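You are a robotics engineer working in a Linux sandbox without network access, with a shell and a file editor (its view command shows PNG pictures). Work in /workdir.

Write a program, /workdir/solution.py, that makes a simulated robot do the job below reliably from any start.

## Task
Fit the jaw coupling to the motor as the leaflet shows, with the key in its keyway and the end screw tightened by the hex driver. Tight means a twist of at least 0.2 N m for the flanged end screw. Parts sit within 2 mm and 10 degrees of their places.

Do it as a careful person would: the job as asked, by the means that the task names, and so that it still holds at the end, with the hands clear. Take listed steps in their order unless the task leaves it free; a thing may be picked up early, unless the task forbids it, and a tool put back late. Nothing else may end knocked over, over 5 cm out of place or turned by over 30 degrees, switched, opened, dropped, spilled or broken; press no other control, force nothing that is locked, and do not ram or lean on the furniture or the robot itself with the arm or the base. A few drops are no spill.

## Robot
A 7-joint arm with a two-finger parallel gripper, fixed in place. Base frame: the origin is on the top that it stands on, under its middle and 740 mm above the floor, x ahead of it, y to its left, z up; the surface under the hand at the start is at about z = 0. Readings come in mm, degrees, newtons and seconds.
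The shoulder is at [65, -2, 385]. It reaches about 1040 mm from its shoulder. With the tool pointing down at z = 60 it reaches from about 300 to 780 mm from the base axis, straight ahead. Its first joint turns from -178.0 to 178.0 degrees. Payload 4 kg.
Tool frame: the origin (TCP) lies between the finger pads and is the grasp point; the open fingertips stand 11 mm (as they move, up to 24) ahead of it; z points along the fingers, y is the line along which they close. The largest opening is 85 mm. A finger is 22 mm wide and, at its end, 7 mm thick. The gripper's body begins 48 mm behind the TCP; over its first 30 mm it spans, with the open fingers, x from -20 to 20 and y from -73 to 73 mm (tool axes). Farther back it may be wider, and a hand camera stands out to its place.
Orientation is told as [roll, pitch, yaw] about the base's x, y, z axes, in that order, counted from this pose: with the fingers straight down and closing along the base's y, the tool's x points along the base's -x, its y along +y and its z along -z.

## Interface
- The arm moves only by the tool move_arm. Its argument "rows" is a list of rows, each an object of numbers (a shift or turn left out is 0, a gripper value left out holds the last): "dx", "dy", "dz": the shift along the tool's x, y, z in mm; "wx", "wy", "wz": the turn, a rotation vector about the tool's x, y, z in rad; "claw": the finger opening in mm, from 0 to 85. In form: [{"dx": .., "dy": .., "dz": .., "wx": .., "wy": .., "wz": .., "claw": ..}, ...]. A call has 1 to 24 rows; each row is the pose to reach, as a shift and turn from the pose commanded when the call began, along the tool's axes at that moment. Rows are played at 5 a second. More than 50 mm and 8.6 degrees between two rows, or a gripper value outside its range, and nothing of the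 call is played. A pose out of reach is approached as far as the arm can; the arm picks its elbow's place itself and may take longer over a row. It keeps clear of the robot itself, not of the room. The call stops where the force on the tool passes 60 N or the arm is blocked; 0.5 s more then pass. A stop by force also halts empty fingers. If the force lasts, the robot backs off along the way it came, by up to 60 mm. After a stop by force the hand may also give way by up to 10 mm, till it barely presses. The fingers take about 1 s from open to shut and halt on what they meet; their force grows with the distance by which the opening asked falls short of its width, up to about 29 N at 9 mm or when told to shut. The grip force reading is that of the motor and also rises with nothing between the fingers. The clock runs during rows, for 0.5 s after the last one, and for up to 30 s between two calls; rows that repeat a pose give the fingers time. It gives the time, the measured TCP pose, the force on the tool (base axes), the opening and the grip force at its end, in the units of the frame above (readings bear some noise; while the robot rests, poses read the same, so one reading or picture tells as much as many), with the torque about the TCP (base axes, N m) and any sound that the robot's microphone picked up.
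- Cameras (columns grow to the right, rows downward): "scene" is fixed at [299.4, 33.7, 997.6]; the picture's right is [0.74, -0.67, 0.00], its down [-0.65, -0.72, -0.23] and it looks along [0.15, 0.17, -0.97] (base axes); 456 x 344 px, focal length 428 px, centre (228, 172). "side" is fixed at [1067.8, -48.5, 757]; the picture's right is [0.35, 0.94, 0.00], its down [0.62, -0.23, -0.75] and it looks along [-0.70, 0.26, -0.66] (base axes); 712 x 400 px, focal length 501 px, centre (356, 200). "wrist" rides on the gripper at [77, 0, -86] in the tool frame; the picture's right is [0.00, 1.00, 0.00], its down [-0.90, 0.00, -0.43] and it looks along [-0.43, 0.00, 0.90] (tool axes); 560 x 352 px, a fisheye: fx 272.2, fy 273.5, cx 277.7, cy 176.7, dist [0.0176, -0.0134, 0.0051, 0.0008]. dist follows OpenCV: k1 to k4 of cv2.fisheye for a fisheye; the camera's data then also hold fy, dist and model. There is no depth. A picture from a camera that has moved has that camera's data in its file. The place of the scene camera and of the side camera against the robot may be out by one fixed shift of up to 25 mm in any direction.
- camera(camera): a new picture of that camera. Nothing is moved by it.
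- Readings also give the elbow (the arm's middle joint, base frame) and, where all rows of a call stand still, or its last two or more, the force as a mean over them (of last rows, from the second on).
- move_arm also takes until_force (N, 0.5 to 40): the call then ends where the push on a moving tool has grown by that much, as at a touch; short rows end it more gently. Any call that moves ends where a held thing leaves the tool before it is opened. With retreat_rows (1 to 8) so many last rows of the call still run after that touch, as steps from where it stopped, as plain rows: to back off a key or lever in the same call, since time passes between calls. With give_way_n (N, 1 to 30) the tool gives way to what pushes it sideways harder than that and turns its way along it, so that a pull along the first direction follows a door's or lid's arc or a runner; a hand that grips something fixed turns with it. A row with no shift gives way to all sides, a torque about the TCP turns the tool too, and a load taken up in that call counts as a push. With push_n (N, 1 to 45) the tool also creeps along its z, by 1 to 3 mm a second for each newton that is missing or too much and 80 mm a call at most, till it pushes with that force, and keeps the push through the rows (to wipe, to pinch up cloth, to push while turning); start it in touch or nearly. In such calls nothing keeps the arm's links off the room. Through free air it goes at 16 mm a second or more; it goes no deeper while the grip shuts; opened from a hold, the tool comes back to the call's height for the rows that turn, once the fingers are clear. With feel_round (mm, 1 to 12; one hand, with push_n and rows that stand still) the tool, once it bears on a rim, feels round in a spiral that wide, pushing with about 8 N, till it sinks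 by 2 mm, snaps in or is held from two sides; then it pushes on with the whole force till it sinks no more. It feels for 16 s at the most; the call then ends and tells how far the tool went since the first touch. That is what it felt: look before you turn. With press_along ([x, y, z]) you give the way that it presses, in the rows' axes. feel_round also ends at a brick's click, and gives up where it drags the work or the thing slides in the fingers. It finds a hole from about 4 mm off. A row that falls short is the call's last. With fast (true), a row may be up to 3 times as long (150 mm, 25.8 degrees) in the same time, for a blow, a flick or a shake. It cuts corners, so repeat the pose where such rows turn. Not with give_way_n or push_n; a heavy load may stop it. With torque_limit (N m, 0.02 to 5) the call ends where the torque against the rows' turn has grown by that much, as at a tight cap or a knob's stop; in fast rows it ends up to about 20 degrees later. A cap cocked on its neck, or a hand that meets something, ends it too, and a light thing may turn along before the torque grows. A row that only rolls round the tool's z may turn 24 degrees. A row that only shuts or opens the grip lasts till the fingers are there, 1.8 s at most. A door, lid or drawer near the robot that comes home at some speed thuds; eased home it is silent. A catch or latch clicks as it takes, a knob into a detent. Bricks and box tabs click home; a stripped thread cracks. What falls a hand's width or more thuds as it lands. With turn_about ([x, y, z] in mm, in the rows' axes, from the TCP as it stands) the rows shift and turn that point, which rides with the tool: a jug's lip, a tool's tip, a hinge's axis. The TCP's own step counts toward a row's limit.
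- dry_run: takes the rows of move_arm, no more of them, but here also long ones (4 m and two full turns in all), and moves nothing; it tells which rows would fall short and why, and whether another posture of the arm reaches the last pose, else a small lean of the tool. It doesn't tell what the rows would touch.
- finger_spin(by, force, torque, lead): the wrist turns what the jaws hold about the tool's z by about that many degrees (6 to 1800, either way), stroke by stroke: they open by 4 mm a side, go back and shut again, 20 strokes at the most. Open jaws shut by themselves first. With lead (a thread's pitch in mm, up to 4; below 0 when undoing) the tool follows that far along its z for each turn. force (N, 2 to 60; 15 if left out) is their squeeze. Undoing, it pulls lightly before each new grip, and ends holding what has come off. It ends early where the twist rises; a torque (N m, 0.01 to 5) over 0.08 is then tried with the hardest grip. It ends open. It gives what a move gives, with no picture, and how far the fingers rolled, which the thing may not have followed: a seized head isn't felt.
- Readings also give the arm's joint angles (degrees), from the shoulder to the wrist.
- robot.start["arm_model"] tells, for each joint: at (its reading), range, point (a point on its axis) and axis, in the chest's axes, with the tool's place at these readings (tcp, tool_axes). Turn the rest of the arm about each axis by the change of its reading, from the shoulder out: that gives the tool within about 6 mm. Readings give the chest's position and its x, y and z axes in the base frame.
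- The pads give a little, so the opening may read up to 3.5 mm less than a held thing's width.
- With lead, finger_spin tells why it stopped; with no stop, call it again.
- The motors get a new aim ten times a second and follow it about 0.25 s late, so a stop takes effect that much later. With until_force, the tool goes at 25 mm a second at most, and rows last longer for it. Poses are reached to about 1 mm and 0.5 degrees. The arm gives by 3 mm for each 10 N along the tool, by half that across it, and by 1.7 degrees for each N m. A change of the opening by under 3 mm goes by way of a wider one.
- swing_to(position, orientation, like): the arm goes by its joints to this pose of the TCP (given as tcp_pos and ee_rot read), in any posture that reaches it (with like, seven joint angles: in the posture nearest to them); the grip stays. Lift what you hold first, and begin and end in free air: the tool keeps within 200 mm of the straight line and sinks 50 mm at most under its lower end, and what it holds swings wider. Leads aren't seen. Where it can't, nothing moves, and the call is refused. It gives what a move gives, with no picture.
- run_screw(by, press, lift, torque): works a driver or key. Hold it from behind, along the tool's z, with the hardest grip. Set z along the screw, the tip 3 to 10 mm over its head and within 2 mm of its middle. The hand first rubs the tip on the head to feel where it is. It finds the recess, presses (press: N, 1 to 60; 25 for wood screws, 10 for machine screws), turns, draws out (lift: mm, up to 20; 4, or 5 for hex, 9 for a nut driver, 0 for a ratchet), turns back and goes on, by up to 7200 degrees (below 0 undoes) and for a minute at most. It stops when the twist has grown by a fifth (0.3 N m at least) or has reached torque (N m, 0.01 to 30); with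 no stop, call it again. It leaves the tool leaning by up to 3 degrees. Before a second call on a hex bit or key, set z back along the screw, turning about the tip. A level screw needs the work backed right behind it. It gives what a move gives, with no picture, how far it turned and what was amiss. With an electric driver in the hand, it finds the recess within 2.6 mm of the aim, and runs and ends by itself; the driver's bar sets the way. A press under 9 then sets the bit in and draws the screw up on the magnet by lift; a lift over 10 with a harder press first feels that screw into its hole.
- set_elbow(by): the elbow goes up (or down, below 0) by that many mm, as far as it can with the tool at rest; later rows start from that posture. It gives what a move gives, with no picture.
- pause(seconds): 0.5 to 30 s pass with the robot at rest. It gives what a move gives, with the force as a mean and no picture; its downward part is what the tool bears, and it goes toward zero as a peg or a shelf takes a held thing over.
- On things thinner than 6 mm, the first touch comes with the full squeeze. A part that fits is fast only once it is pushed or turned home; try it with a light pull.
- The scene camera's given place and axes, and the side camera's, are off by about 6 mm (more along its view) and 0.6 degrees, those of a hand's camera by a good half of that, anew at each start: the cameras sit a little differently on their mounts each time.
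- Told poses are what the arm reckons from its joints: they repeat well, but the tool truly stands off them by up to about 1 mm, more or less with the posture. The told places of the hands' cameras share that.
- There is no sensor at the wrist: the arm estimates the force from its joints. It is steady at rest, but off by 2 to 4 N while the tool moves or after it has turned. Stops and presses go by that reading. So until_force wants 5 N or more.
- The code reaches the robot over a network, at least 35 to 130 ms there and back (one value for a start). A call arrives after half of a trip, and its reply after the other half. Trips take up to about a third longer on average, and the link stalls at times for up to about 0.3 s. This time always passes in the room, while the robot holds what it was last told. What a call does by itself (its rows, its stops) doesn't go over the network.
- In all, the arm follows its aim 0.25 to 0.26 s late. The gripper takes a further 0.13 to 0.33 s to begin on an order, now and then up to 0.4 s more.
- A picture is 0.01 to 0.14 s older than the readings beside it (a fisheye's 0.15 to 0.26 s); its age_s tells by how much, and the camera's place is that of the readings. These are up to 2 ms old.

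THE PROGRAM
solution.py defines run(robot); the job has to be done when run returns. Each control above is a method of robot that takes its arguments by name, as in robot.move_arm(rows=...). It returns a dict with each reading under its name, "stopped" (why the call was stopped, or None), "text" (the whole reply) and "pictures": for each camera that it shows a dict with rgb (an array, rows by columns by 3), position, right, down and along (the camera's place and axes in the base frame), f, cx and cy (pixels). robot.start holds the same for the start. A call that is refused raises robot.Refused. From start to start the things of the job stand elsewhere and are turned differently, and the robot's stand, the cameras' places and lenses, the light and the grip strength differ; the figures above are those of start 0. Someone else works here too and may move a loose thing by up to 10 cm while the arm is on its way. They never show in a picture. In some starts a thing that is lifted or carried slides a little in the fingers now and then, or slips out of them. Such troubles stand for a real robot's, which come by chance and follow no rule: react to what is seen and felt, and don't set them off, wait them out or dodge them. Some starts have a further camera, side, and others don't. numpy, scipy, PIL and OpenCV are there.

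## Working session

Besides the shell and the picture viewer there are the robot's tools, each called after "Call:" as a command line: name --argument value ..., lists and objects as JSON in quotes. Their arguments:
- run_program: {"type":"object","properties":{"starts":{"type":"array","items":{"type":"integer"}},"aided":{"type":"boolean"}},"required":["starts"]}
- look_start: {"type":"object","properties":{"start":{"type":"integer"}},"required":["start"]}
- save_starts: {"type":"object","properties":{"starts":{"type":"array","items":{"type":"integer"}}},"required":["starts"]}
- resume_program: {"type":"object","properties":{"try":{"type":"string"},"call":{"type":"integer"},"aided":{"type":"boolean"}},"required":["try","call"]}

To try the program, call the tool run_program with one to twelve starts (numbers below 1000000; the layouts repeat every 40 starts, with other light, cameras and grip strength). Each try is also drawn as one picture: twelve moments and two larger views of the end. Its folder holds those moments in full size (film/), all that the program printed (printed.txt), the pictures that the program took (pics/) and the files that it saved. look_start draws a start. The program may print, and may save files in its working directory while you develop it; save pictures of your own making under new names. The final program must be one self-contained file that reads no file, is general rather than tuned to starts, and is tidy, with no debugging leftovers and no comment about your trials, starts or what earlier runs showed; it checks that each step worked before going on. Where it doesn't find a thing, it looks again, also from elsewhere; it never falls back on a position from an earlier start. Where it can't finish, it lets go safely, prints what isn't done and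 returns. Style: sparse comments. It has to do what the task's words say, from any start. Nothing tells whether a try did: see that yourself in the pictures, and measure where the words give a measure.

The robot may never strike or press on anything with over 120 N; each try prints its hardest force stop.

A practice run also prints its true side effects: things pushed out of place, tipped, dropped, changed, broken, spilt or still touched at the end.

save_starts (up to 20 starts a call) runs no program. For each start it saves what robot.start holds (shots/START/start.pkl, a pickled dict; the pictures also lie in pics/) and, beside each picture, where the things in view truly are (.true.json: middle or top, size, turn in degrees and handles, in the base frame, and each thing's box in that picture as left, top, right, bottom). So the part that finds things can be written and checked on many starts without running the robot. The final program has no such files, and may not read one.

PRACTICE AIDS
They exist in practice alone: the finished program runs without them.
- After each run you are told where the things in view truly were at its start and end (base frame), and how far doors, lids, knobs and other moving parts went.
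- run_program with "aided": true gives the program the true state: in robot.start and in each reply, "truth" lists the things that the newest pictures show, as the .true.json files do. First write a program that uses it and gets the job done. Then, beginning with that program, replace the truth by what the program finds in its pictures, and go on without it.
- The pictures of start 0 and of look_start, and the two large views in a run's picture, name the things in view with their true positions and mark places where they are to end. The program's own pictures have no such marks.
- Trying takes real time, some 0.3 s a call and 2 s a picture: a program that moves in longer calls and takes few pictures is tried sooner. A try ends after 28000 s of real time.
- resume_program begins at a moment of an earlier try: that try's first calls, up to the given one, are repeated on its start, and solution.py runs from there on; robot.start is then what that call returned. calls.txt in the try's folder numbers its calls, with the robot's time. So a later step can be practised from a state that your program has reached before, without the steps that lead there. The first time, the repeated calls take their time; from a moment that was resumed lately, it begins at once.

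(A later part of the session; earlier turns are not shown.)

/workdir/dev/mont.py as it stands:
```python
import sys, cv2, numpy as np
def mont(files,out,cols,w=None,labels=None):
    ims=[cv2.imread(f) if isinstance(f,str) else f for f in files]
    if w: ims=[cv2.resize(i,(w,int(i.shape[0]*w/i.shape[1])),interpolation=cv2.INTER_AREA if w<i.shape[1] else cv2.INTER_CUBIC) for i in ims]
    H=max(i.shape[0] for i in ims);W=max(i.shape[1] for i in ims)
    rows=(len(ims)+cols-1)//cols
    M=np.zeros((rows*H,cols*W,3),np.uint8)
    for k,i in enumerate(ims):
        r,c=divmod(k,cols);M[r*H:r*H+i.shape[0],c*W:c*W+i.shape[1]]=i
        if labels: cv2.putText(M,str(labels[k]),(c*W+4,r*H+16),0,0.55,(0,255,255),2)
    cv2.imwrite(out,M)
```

Call:
run_program --starts '[0]' --aided true

```text
start 0: the program ran to its end; ended at 114 s after 95 calls; force stops 1, the hardest at 67 N; side effects: none; picture: runs/005_start0/film.png
truly, at the start (base frame, mm): motor hub middle [679.0, 181.0, 20.0], turned -7.0 degrees; shaft key middle [606.0, 124.0, 12.0], turned -127.0 degrees; coupling spider middle [467.0, 309.0, 8.0], turned -19.0 degrees; pump hub middle [265.0, 246.0, 20.0], turned -143.0 degrees; flanged end screw middle [749.0, 365.0, 11.0], turned -80.0 degrees; leaflet middle [440.0, 540.0, 133.0], turned -5.0 degrees
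truly, at the end (base frame, mm): motor hub middle [679.0, 181.0, 20.0], turned -7.0 degrees; shaft key middle [606.0, 124.0, 12.0], turned -127.0 degrees; coupling spider middle [467.0, 309.0, 8.0], turned -19.0 degrees; pump hub middle [265.0, 246.0, 20.0], turned -143.0 degrees; flanged end screw middle [749.0, 365.0, 11.0], turned -80.0 degrees; hex driver middle [864.0, 217.0, 71.0], turned -15.0 degrees; parts block middle [811.0, 231.0, 17.0], turned -15.0 degrees; leaflet middle [440.0, 540.0, 133.0], turned -5.0 degrees
82.8
grip_force: 0.0
joint angles: [46.2, 46.4, 22.9, 101.5, -28.2, 31.7, 82.3]
elbow: [277.0, 216.9, 673.0]
joints allow a turn about the tool's z of: [290.0, -170.0]
chest position: [-0.3, -0.1, 384.7]
chest axes: [[1.0, 0.0001, 0.0001], [-0.0001, 1.0, 0.0001], [-0.0001, -0.0001, 1.0]]
stops so far: 1, the hardest at 67 N
stopped in row 5: the force on the tool passed its limit at 67 N (the readings are from after the stop); the commanded pose is now the measured one
go [467. 319.  40.] err [-0.7 -0.1 -1.4] [0.  0.  0.3] None [50.6, 58.0, 20.9, 92.3, -31.3, 35.6, 77.3] 69.0
go [467. 259. 260.] err [ 0.8  0.3 -0.9] [0.1 0.3 0.3] None [51.5, 33.8, 30.3, 92.4, -19.3, 59.2, 74.9] 72.9
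go [417. 309. 260.] err [ 0.7  0.1 -0.7] [ 0.3  0.5 -0. ] None [73.3, 38.7, 53.8, 95.2, -34.6, 64.4, -9.7] 75.9
go [407. 309.  40.] err [-1.2  0.4 -1.2] [0.2 0.6 0.2] None [64.5, 58.6, 36.2, 103.6, -56.0, 38.2, 6.1] 77.6
go [477. 309.  40.] err [-1.2  0.  -1.2] [0.2 0.6 0.3] None [59.0, 62.9, 39.3, 91.9, -52.8, 46.0, 4.5] 79.9
go [417. 309. 260.] err [-0.3 -0.3 -0.2] [0.5 0.4 0.2] None [73.1, 38.2, 53.2, 95.5, -34.2, 63.9, -9.8] 83.0
go [221.7 221.  260. ] err [ 0.2 -0.6  0.5] [0.25 0.37 0.2 ] None [84.2, 8.8, 35.6, 130.0, -8.2, 43.2, -12.7] 85.3
go [213. 216.  64.] err [-0.1 -0.6  1.4] [0.25 0.37 0.2 ] None [48.9, 44.3, -6.5, 141.0, -38.8, -6.5, 15.2] 87.8
go [273.7 251.   64. ] err [-0.6 -0.5  1. ] [0.2  0.46 0.2 ] None [53.7, 44.2, 6.5, 129.4, -36.4, 8.5, 17.3] 90.3
go [221.7 221.  260. ] err [ 1.5 -1.4  1. ] [0.52 0.3  0.3 ] None [83.2, 8.5, 34.8, 130.1, -7.9, 43.0, -12.7] 93.2
go [290.  202.7 260. ] err [ 0.8 -0.9  0.5] [0.02 0.36 0.4 ] None [61.2, 12.5, 24.3, 124.4, -7.6, 44.7, 88.4] 96.3
go [295. 194.  64.] err [-0.2 -0.2  0.7] [-0.11  0.4   0.3 ] None [40.3, 43.9, 1.6, 133.5, -23.3, 3.2, 104.4] 98.0
go [260.  254.7  64. ] err [-0.6 -0.3  0.7] [-0.06  0.31  0.3 ] None [54.6, 44.1, 4.2, 130.3, -27.5, 6.7, 96.1] 100.3
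go [290.  202.7 260. ] err [ 0.9 -1.2  0.7] [0.3  0.29 0.3 ] None [65.2, 12.6, 29.4, 124.7, -9.4, 44.7, 90.6] 103.4
go [600. 250. 300.] err [ 0.8  0.6 -1.2] [0.36 0.4  0.2 ] None [32.9, 44.5, 18.3, 60.9, -13.6, 76.7, 143.9] 106.4
go [700. 330.  80.] err [-0.5  0.6 -1. ] [0.24 0.35 0.4 ] None [28.8, 79.8, 10.1, 23.2, -10.6, 77.6, 165.7] 109.0
go [700. 330. 200.] err [ 0.1  0.4 -2.7] [0.24 0.35 0.3 ] None [27.9, 75.3, 9.4, 11.7, -9.5, 93.4, 164.3] 111.6
go [730. 250. 200.] err [ 0.4  1.2 -2.1] [0.4 0.4 0.3] None [21.4, 72.9, 9.4, 17.1, -9.5, 90.4, 161.6] 112.6
```

```bash
cd /workdir/dev; grep -n -B12 -A12 "67 N (" ../runs/005_start0/printed.txt | cut -c1-200 | head -30; python3 -c "
from mont import *
D='../runs/005_start0/'
n=['ma0','mb0','ma1','mb1','ma3','mb3']
mont([f'{D}x_{s}.png' for s in n],'/tmp/m1.png',2,w=980,labels=n)
n=['hub0a','hub1a','key0a','spi0b','pump0a','pump0b','screw0','drv0']
mont([f'{D}x_{s}.png' for s in n],'/tmp/m2.png',2,w=800,labels=n)
"
```

```text
13-go [551. 185. 185.] err [-0.8  0.4  0.7] [0.  0.  0.2] None [56.4, 60.7, 71.4, 89.3, -59.1, 74.2, -96.2] 37.2
14-go [551. 185. 270.] err [0.  0.  0.8] [0.  0.  0.4] None [50.7, 44.6, 55.8, 83.2, -37.6, 72.1, -10.6] 41.7
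15-go [629. 181. 260.] err [-0.1  0.5 -0.4] [-0.3  0.2  0.2] None [39.2, 52.1, 49.0, 65.2, -37.2, 77.9, 5.4] 43.0
16-go [619. 181.  99.] err [ 0.  -0.1  0.3] [-0.2  0.  -0. ] None [39.0, 62.6, 43.1, 75.8, -44.8, 59.0, 11.5] 44.5
17-go [629. 181. 260.] err [-0.7  0.1  1.1] [-0.2 -0.1 -0. ] None [39.4, 51.7, 49.0, 65.7, -37.1, 77.5, 5.4] 47.2
18-go [679. 131. 260.] err [-0.1 -0.1  0. ] [ 0.  -0.1  0.2] None [23.2, 52.7, 28.9, 54.1, -23.1, 77.9, 90.6] 50.2
19-go [679. 121.  99.] err [-0.6 -0.4 -0.4] [0. 0. 0.] None [22.0, 63.0, 25.2, 63.4, -26.3, 58.8, 94.4] 51.8
20-go [679. 131. 260.] err [-0.3 -1.   0.2] [-0.1 -0.1  0. ] None [23.0, 52.5, 28.3, 54.4, -22.5, 77.6, 90.2] 54.6
21-go [614.7  74.8 260. ] err [-0.7  0.3  0.3] [ 0.17 -0.38 -0.1 ] None [22.4, 42.1, 27.8, 75.7, -20.0, 66.6, 106.9] 55.6
22-go [606. 124.  84.] err [-0.3  0.4 -0.4] [-0.12  0.08 -0.  ] None [25.3, 56.8, 22.8, 82.5, -26.7, 46.2, 106.8] 57.3
23-go [614.7  74.8 260. ] err [-0.1  0.4 -0.8] [ 0.   0.  -0.1] None [21.8, 42.4, 26.7, 75.1, -19.2, 67.0, 106.3] 61.0
24-go [467. 259. 260.] err [ 0.7 -0.3 -0.1] [-0.   0.1  0.1] None [52.0, 33.7, 30.9, 92.7, -19.4, 59.1, 74.9] 63.7
25:go [467. 249.  40.] err [28.4  4.7 74.7] [ 1.16 -5.81 -0.76] stopped in row 5: the force on the tool passed its limit at 67 N (the readings are from after the stop); the commanded pose is now the m
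26-t: 66.4
27-tcp_pos: [495.4, 253.7, 114.7]
28-ee_rot: [5.8, 1.2, -90.7]
29-ft_force: [-6.5, 2.5, 7.2]
30-ft_torque: [-0.81, -0.79, -0.2]
31-width: 82.8
32-grip_force: 0.0
33-joint angles: [46.2, 46.4, 22.9, 101.5, -28.2, 31.7, 82.3]
34-elbow: [277.0, 216.9, 673.0]
35-joints allow a turn about the tool's z of: [290.0, -170.0]
36-chest position: [-0.3, -0.1, 384.7]
37-chest axes: [[1.0, 0.0001, 0.0001], [-0.0001, 1.0, 0.0001], [-0.0001, -0.0001, 1.0]]
38-stops so far: 1, the hardest at 67 N
39:stopped in row 5: the force on the tool passed its limit at 67 N (the readings are from after the stop); the commanded pose is now the measured one
40-go [467. 319.  40.] err [-0.7 -0.1 -1.4] [0.  0.  0.3] None [50.6, 58.0, 20.9, 92.3, -31.3, 35.6, 77.3] 69.0
41-go [467. 259. 260.] err [ 0.8  0.3 -0.9] [0.1 0.3 0.3] None [51.5, 33.8, 30.3, 92.4, -19.3, 59.2, 74.9] 72.9
42-go [417. 309. 260.] err [ 0.7  0.1 -0.7] [ 0.3  0.5 -0. ] None [73.3, 38.7, 53.8, 95.2, -34.6, 64.4, -9.7] 75.9
```

View /tmp/m1.png

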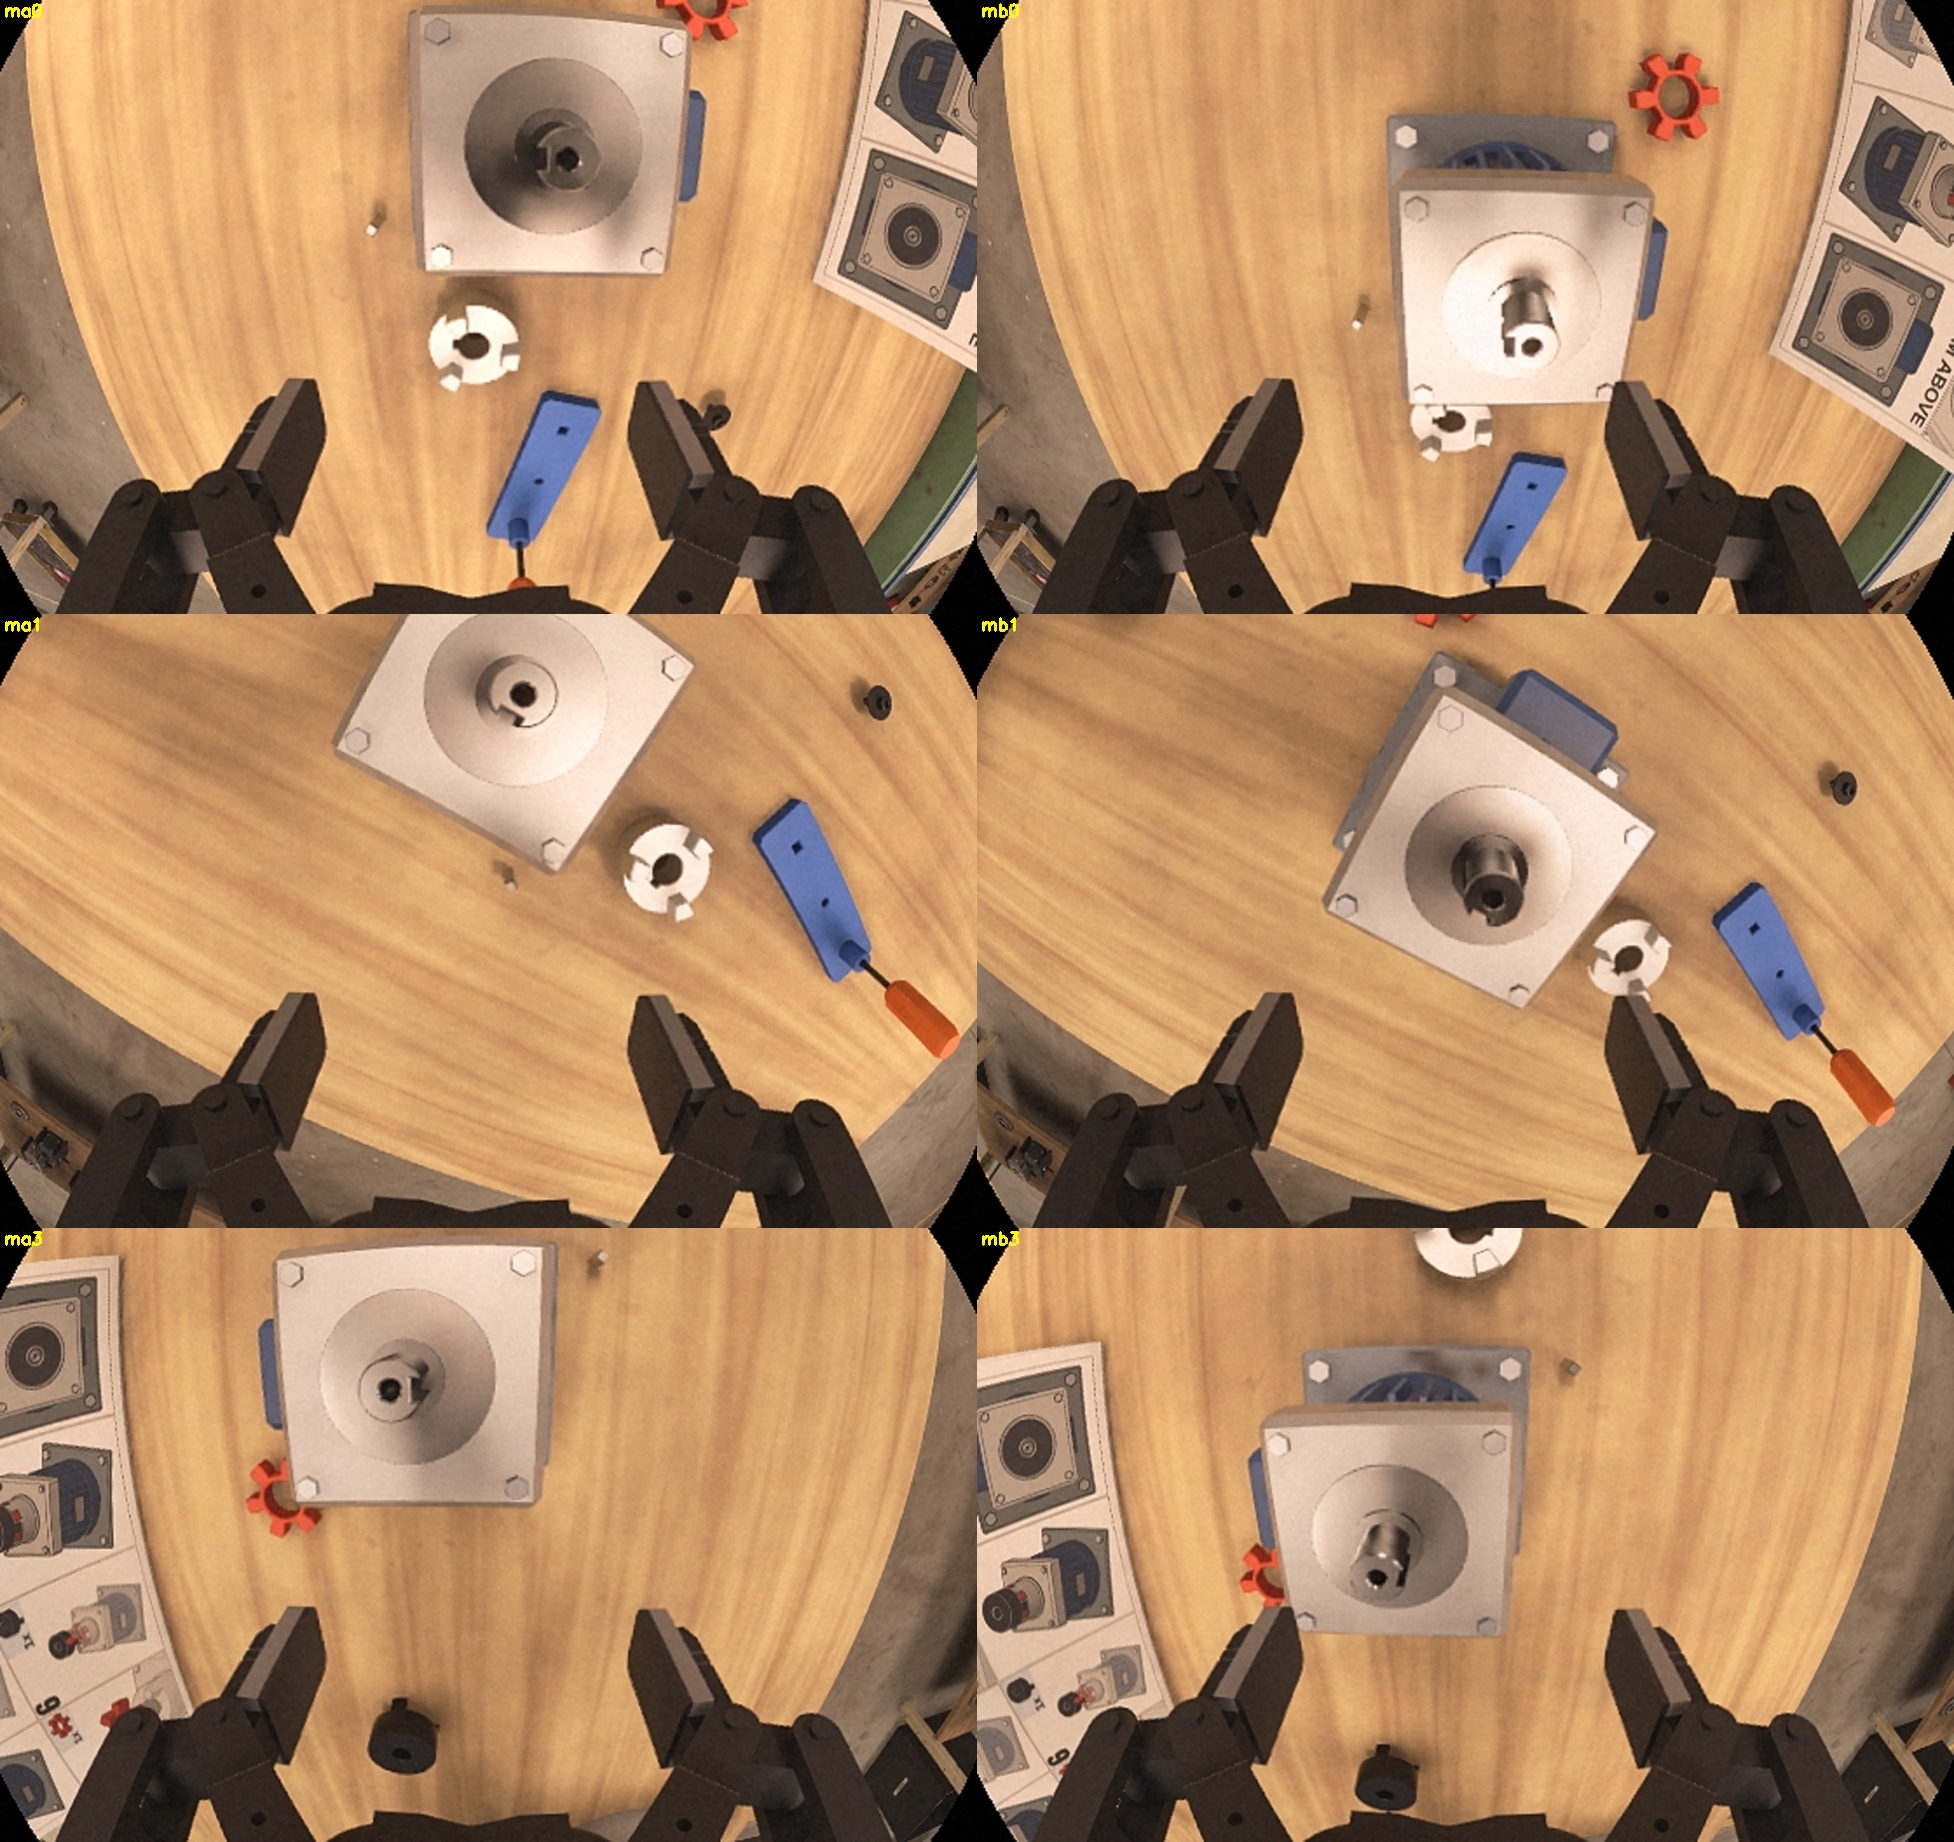

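View /tmp/m2.png

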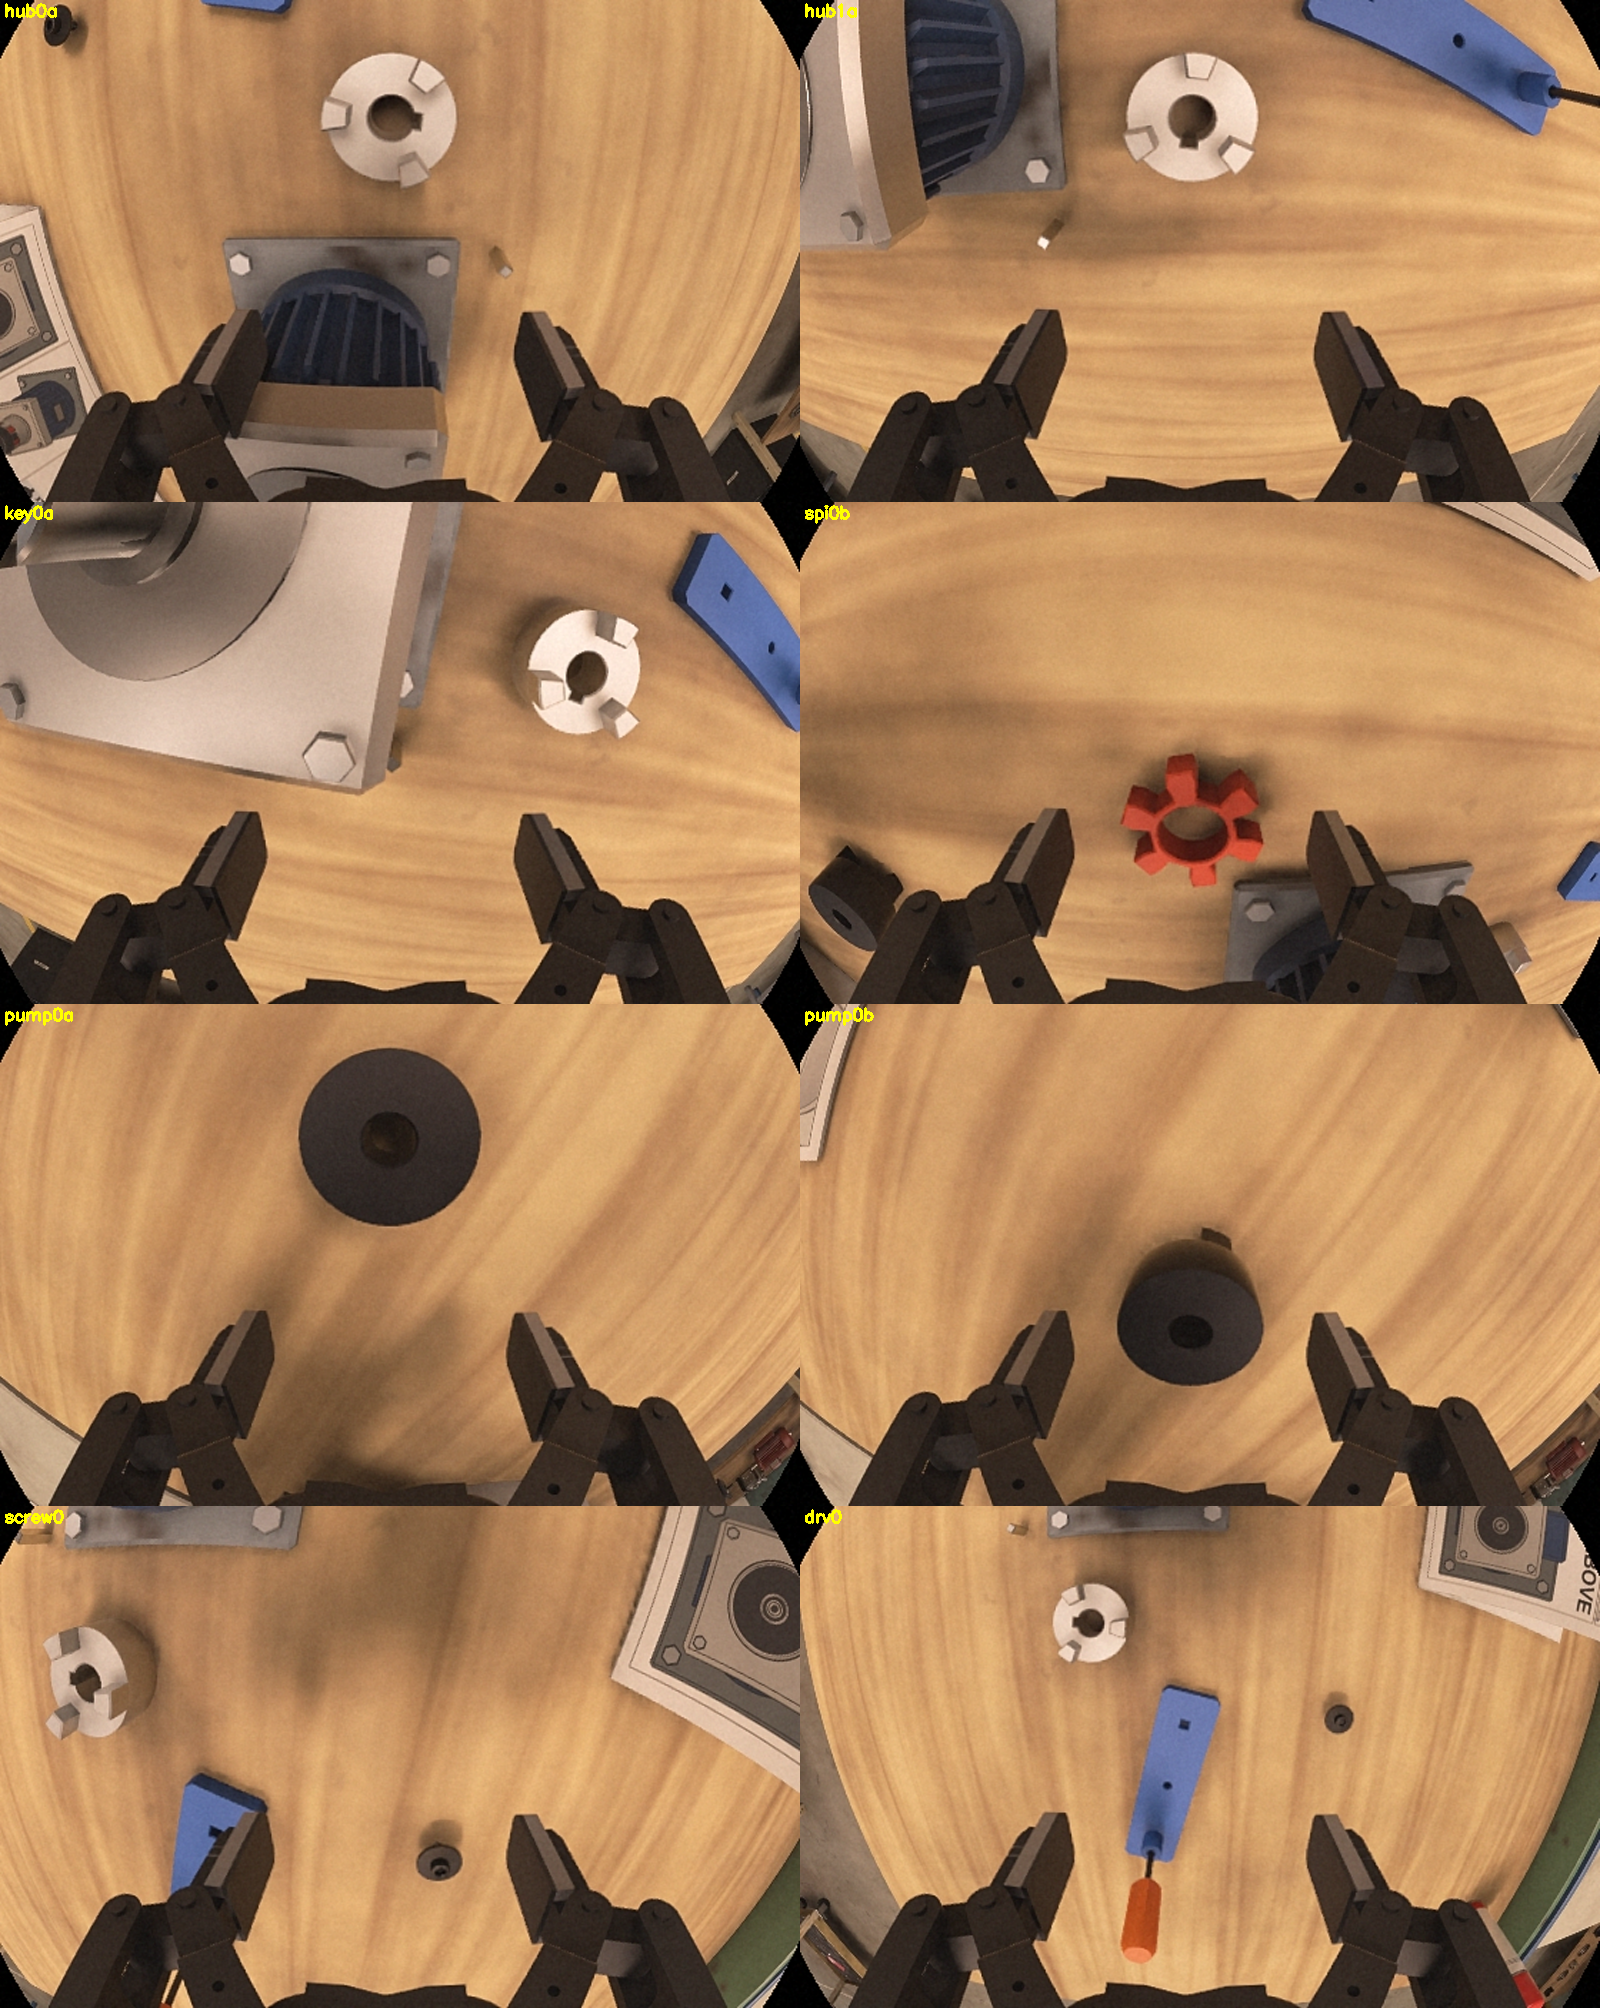

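```bash
cd /workdir/dev; cat > geo.py <<'E'
import numpy as np, cv2, pickle, json
from scipy.spatial.transform import Rotation as Rot
np.set_printoptions(precision=2,suppress=True,linewidth=160)
class Cam:
    def __init__(s,pic,corr=None):
        s.img=pic.get('rgb'); s.p=np.array(pic['position'],float)
        R=np.array([pic['right'],pic['down'],pic['along']],float).T
        u,_,vt=np.linalg.svd(R); s.R=u@vt
        if corr is not None:
            s.p=s.p+s.R@corr[:3]; s.R=s.R@Rot.from_rotvec(np.radians(corr[3:6])).as_matrix()
        s.f=np.array([pic['f'],pic.get('fy',pic['f'])]); s.c=np.array([pic['cx'],pic['cy']])
        s.k=pic.get('dist') if pic.get('model')=='fisheye' else None
    def proj(s,P):
        q=(np.asarray(P,float)-s.p)@s.R
        if s.k is None: return q[...,:2]/q[...,2:]*s.f+s.c
        r=np.hypot(q[...,0],q[...,1])+1e-9; t=np.arctan2(r,q[...,2]); t2=t*t;k=s.k
        d=t*(1+t2*(k[0]+t2*(k[1]+t2*(k[2]+t2*k[3]))))
        return q[...,:2]*(d/r)[...,None]*s.f+s.c
    def ray(s,uv):
        m=(np.asarray(uv,float)-s.c)/s.f
        if s.k is None: v=np.concatenate([m,np.ones(m.shape[:-1]+(1,))],-1)
        else:
            d=np.linalg.norm(m,axis=-1)+1e-9;t=d.copy();k=s.k
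            for _ in range(6):
                t2=t*t;t=d/(1+t2*(k[0]+t2*(k[1]+t2*(k[2]+t2*k[3]))))
            v=np.concatenate([m*(np.sin(t)/d)[...,None],np.cos(t)[...,None]],-1)
        v=v@s.R.T
        return v/np.linalg.norm(v,axis=-1,keepdims=True)
    def hit(s,uv,z):
        v=s.ray(uv); return s.p+v*((z-s.p[2])/v[...,2])[...,None]
    def ortho(s,c,half,res,yaw=0,grid=0):
        n=int(2*half/res); a=(np.arange(n)-(n-1)/2)*res
        X,Y=np.meshgrid(a,-a); cs,sn=np.cos(np.radians(yaw)),np.sin(np.radians(yaw))
        P=np.stack([c[0]+cs*X-sn*Y,c[1]+sn*X+cs*Y,np.full_like(X,c[2])],-1)
        uv=s.proj(P).astype(np.float32)
        im=cv2.remap(np.ascontiguousarray(s.img[...,::-1]),uv[...,0],uv[...,1],cv2.INTER_CUBIC)
        if grid:
            ov=im.copy()
            for g in np.arange(-(half//grid)*grid,half,grid):
                i=int(round(g/res+(n-1)/2)); col=(0,255,255) if g==0 else (0,255,0)
                cv2.line(ov,(i,0),(i,n),col,1);cv2.line(ov,(0,i),(n,i),col,1)
            im=cv2.addWeighted(im,0.75,ov,0.25,0)
        return im
def load(run,name,corr=None):
    pic,pose=pickle.load(open(f'/workdir/runs/{run}/x_{name}.pkl','rb')); c=Cam(pic,corr); c.tool=pose; c.pic=pic; return c
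def tri(cams,uvs):
    A=np.zeros((3,3));b=np.zeros(3)
    for c,uv in zip(cams,uvs):
        v=c.ray(uv);M=np.eye(3)-np.outer(v,v);A+=M;b+=M@c.p
    return np.linalg.solve(A,b)
E
python3 -c "
from geo import *
R='005_start0'
k=560/980
obs={'ma0':(569,159),'mb0':(1536-980,347),'ma1':(525,696-616),'mb1':(1499-980,901-616),'ma3':(390,1394-1232),'mb3':(1380-980,1582-1232)}
cams=[load(R,n) for n in obs]; uvs=[np.array(v)*k for v in obs.values()]
P=tri(cams,uvs);print(P)
for c,u in zip(cams,uvs): print(c.proj(P)-u, c.tool[1].T@(c.p-c.tool[0]), (c.tool[1].T@c.R).ravel().round(4))
obs={'ma0':(673,43),'mb0':(1640-980,213),'mb1':(1454-980,720-616),'ma3':(308,1491-1232)}
cams=[load(R,n) for n in obs]; uvs=[np.array(v)*k for v in obs.values()]
P=tri(cams,uvs);print(P)
"
python3 -c "import torch" ; pip list 2>/dev/null | head -40
```

```text
[549.44 209.93 139.32]
[ 3.73 -1.34] [ 77.    0.2 -86.3] [ 0.   -0.9  -0.43  1.   -0.    0.   -0.   -0.43  0.9 ]
[ 3.55 -0.72] [ 77.3   0.2 -86.2] [ 0.   -0.9  -0.43  1.   -0.    0.   -0.   -0.43  0.9 ]
[ 2.91 -0.47] [ 76.93  -0.47 -86.17] [ 0.   -0.9  -0.43  1.    0.    0.   -0.   -0.43  0.9 ]
[3.08 0.39] [ 76.97  -0.33 -86.07] [ 0.   -0.9  -0.43  1.    0.    0.   -0.   -0.43  0.9 ]
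[5.23 0.56] [ 76.7   -0.33 -86.4 ] [ 0.   -0.9  -0.43  1.    0.   -0.    0.   -0.43  0.9 ]
[5.1  1.28] [ 76.85  -0.23 -85.97] [ 0.   -0.9  -0.43  1.    0.   -0.    0.   -0.43  0.9 ]
[511.33 248.14 113.07]Traceback (most recent call last):
  File "<string>", line 1, in <module>
    import torch
ModuleNotFoundError: No module named 'torch'
```

```bash
cd /workdir/dev; cat > ba0.py <<'E'
from geo import *
from scipy.optimize import least_squares
R='005_start0'
off={'ma0':(0,0),'mb0':(980,0),'ma1':(0,616),'mb1':(980,616),'ma3':(0,1232),'mb3':(980,1232)}
obs={'hole':{'ma0':(569,159),'mb0':(1536,347),'ma1':(525,696),'mb1':(1499,901),'ma3':(390,1394),'mb3':(1380,1582)},
'b1':{'ma0':(673,43),'mb0':(1640,213),'mb1':(1454,720),'ma3':(308,1491)},
'b2':{'ma0':(438,30),'mb0':(1420,209),'mb1':(1350,908),'ma1':(357,742),'ma3':(517,1492)},
'b3':{'ma0':(442,257),'mb1':(1523,995),'ma1':(555,853),'ma3':(525,1266),'mb3':(1498,1446)},
'b4':{'ma0':(655,259),'mb1':(1639,837),'ma1':(675,668),'ma3':(291,1278),'mb3':(1283,1447)},
'f2':{'mb0':(1410,135),'mb1':(1354,841)},
'f1':{'mb0':(1603,140),'mb1':(1448,678)},
'scr':{'ma1':(883,705),'mb1':(1851,790)},
'sq':{'ma0':(565,431),'mb0':(1536,488),'ma1':(799,849),'mb1':(1759,931)},
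'rd':{'ma0':(540,482),'mb0':(1515,528),'ma1':(827,905),'mb1':(1785,977)},
'key':{'ma0':(373,231),'mb0':(1362,325),'ma1':(513,887),'ma3':(604,1261),'mb3':(1577,1376)},
}
pics={n:load(R,n).pic for n in off}
def uv(n,p): return (np.array(p)-off[n]+0.5)/1.75-0.5
def res(x,show=False):
    cams={n:Cam(p,x) for n,p in pics.items()};r=[]
    for k,o in obs.items():
        P=tri([cams[n] for n in o],[uv(n,p) for n,p in o.items()])
        e=np.array([cams[n].proj(P)-uv(n,p) for n,p in o.items()]);r.append(e.ravel())
        if show: print(k,P,np.abs(e).max())
    return np.concatenate(r+[x[:3]/5*0.5,x[3:]/0.5*0.5])
s=least_squares(res,np.zeros(6));print(s.x);res(s.x,True)
np.save('corr0.npy',s.x)
from mont import mont
n=['ma0','mb0','ma1','mb1','ma2','mb2','ma3','mb3','ma4','mb4','ma5','mb5']
P=tri([Cam(pics[n],s.x) for n in obs['hole']],[uv(n,p) for n,p in obs['hole'].items()])
mont([load(R,k,s.x).ortho(P,20,0.1,grid=5) for k in n],'/tmp/m1.png',4,labels=n)
E
python3 ba0.py
```

```text
[ 2.19 -1.26 -1.02 -0.62  0.14 -0.28]
hole [549.93 210.43 139.7 ] 0.32455386586138957
b1 [511.46 248.86 113.69] 0.6911578524233164
b2 [511.47 172.22 114.28] 0.5962520554417097
b3 [588.28 172.05 113.06] 0.630479481627674
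b4 [588.14 249.18 112.57] 0.9019279339336208
f2 [495.12 158.13  12.38] 0.6327216044566484
f1 [496.1  263.11  10.76] 0.15677422450561806
scr [751.07 366.57  11.59] 0.21338124143670711
sq [754.74 244.98  12.31] 0.3676161900538659
rd [808.75 231.28  11.02] 0.2962396849150082
key [604.59 126.08  24.15] 0.7596620245837471
```

View /tmp/m1.png

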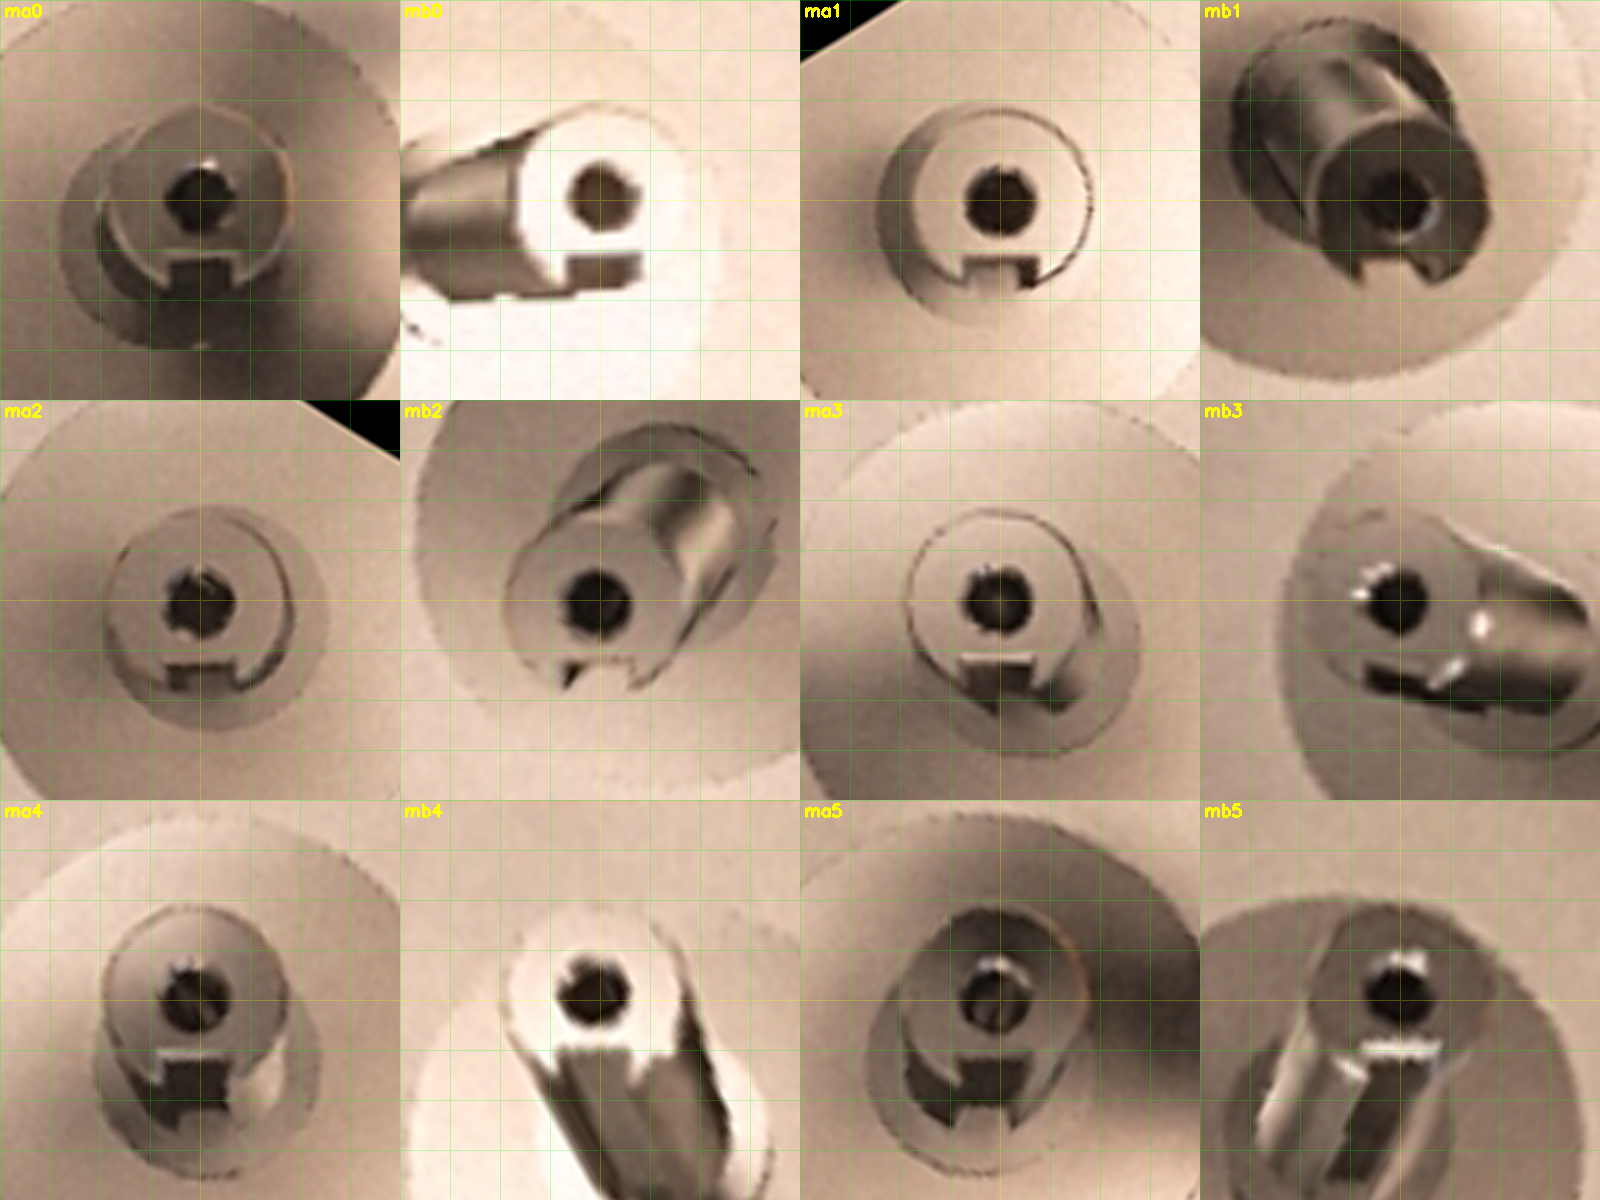

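```bash
cd /workdir/dev; cat > o1.py <<'E'
from geo import *
from mont import mont
R='005_start0';x=np.load('corr0.npy')
n=['ma0','mb1','mb3','mb4']
mont([load(R,k,x).ortho([550,210.4,110],60,0.15,grid=10) for k in n],'/tmp/m1.png',2,labels=n)
L=[]
for k in ['hub0a','hub1a']:
    for z in (24,39): L.append(load(R,k,x).ortho([679,181,z],32,0.12,yaw=-7,grid=5))
L.append(load(R,'spi1a',x).ortho([467,309,15],32,0.12,yaw=-19,grid=5))
L.append(load(R,'spi1b',x).ortho([467,309,15],32,0.12,yaw=-19,grid=5))
mont(L,'/tmp/m2.png',3)
E
python3 o1.py
```

```text
(no output)
```

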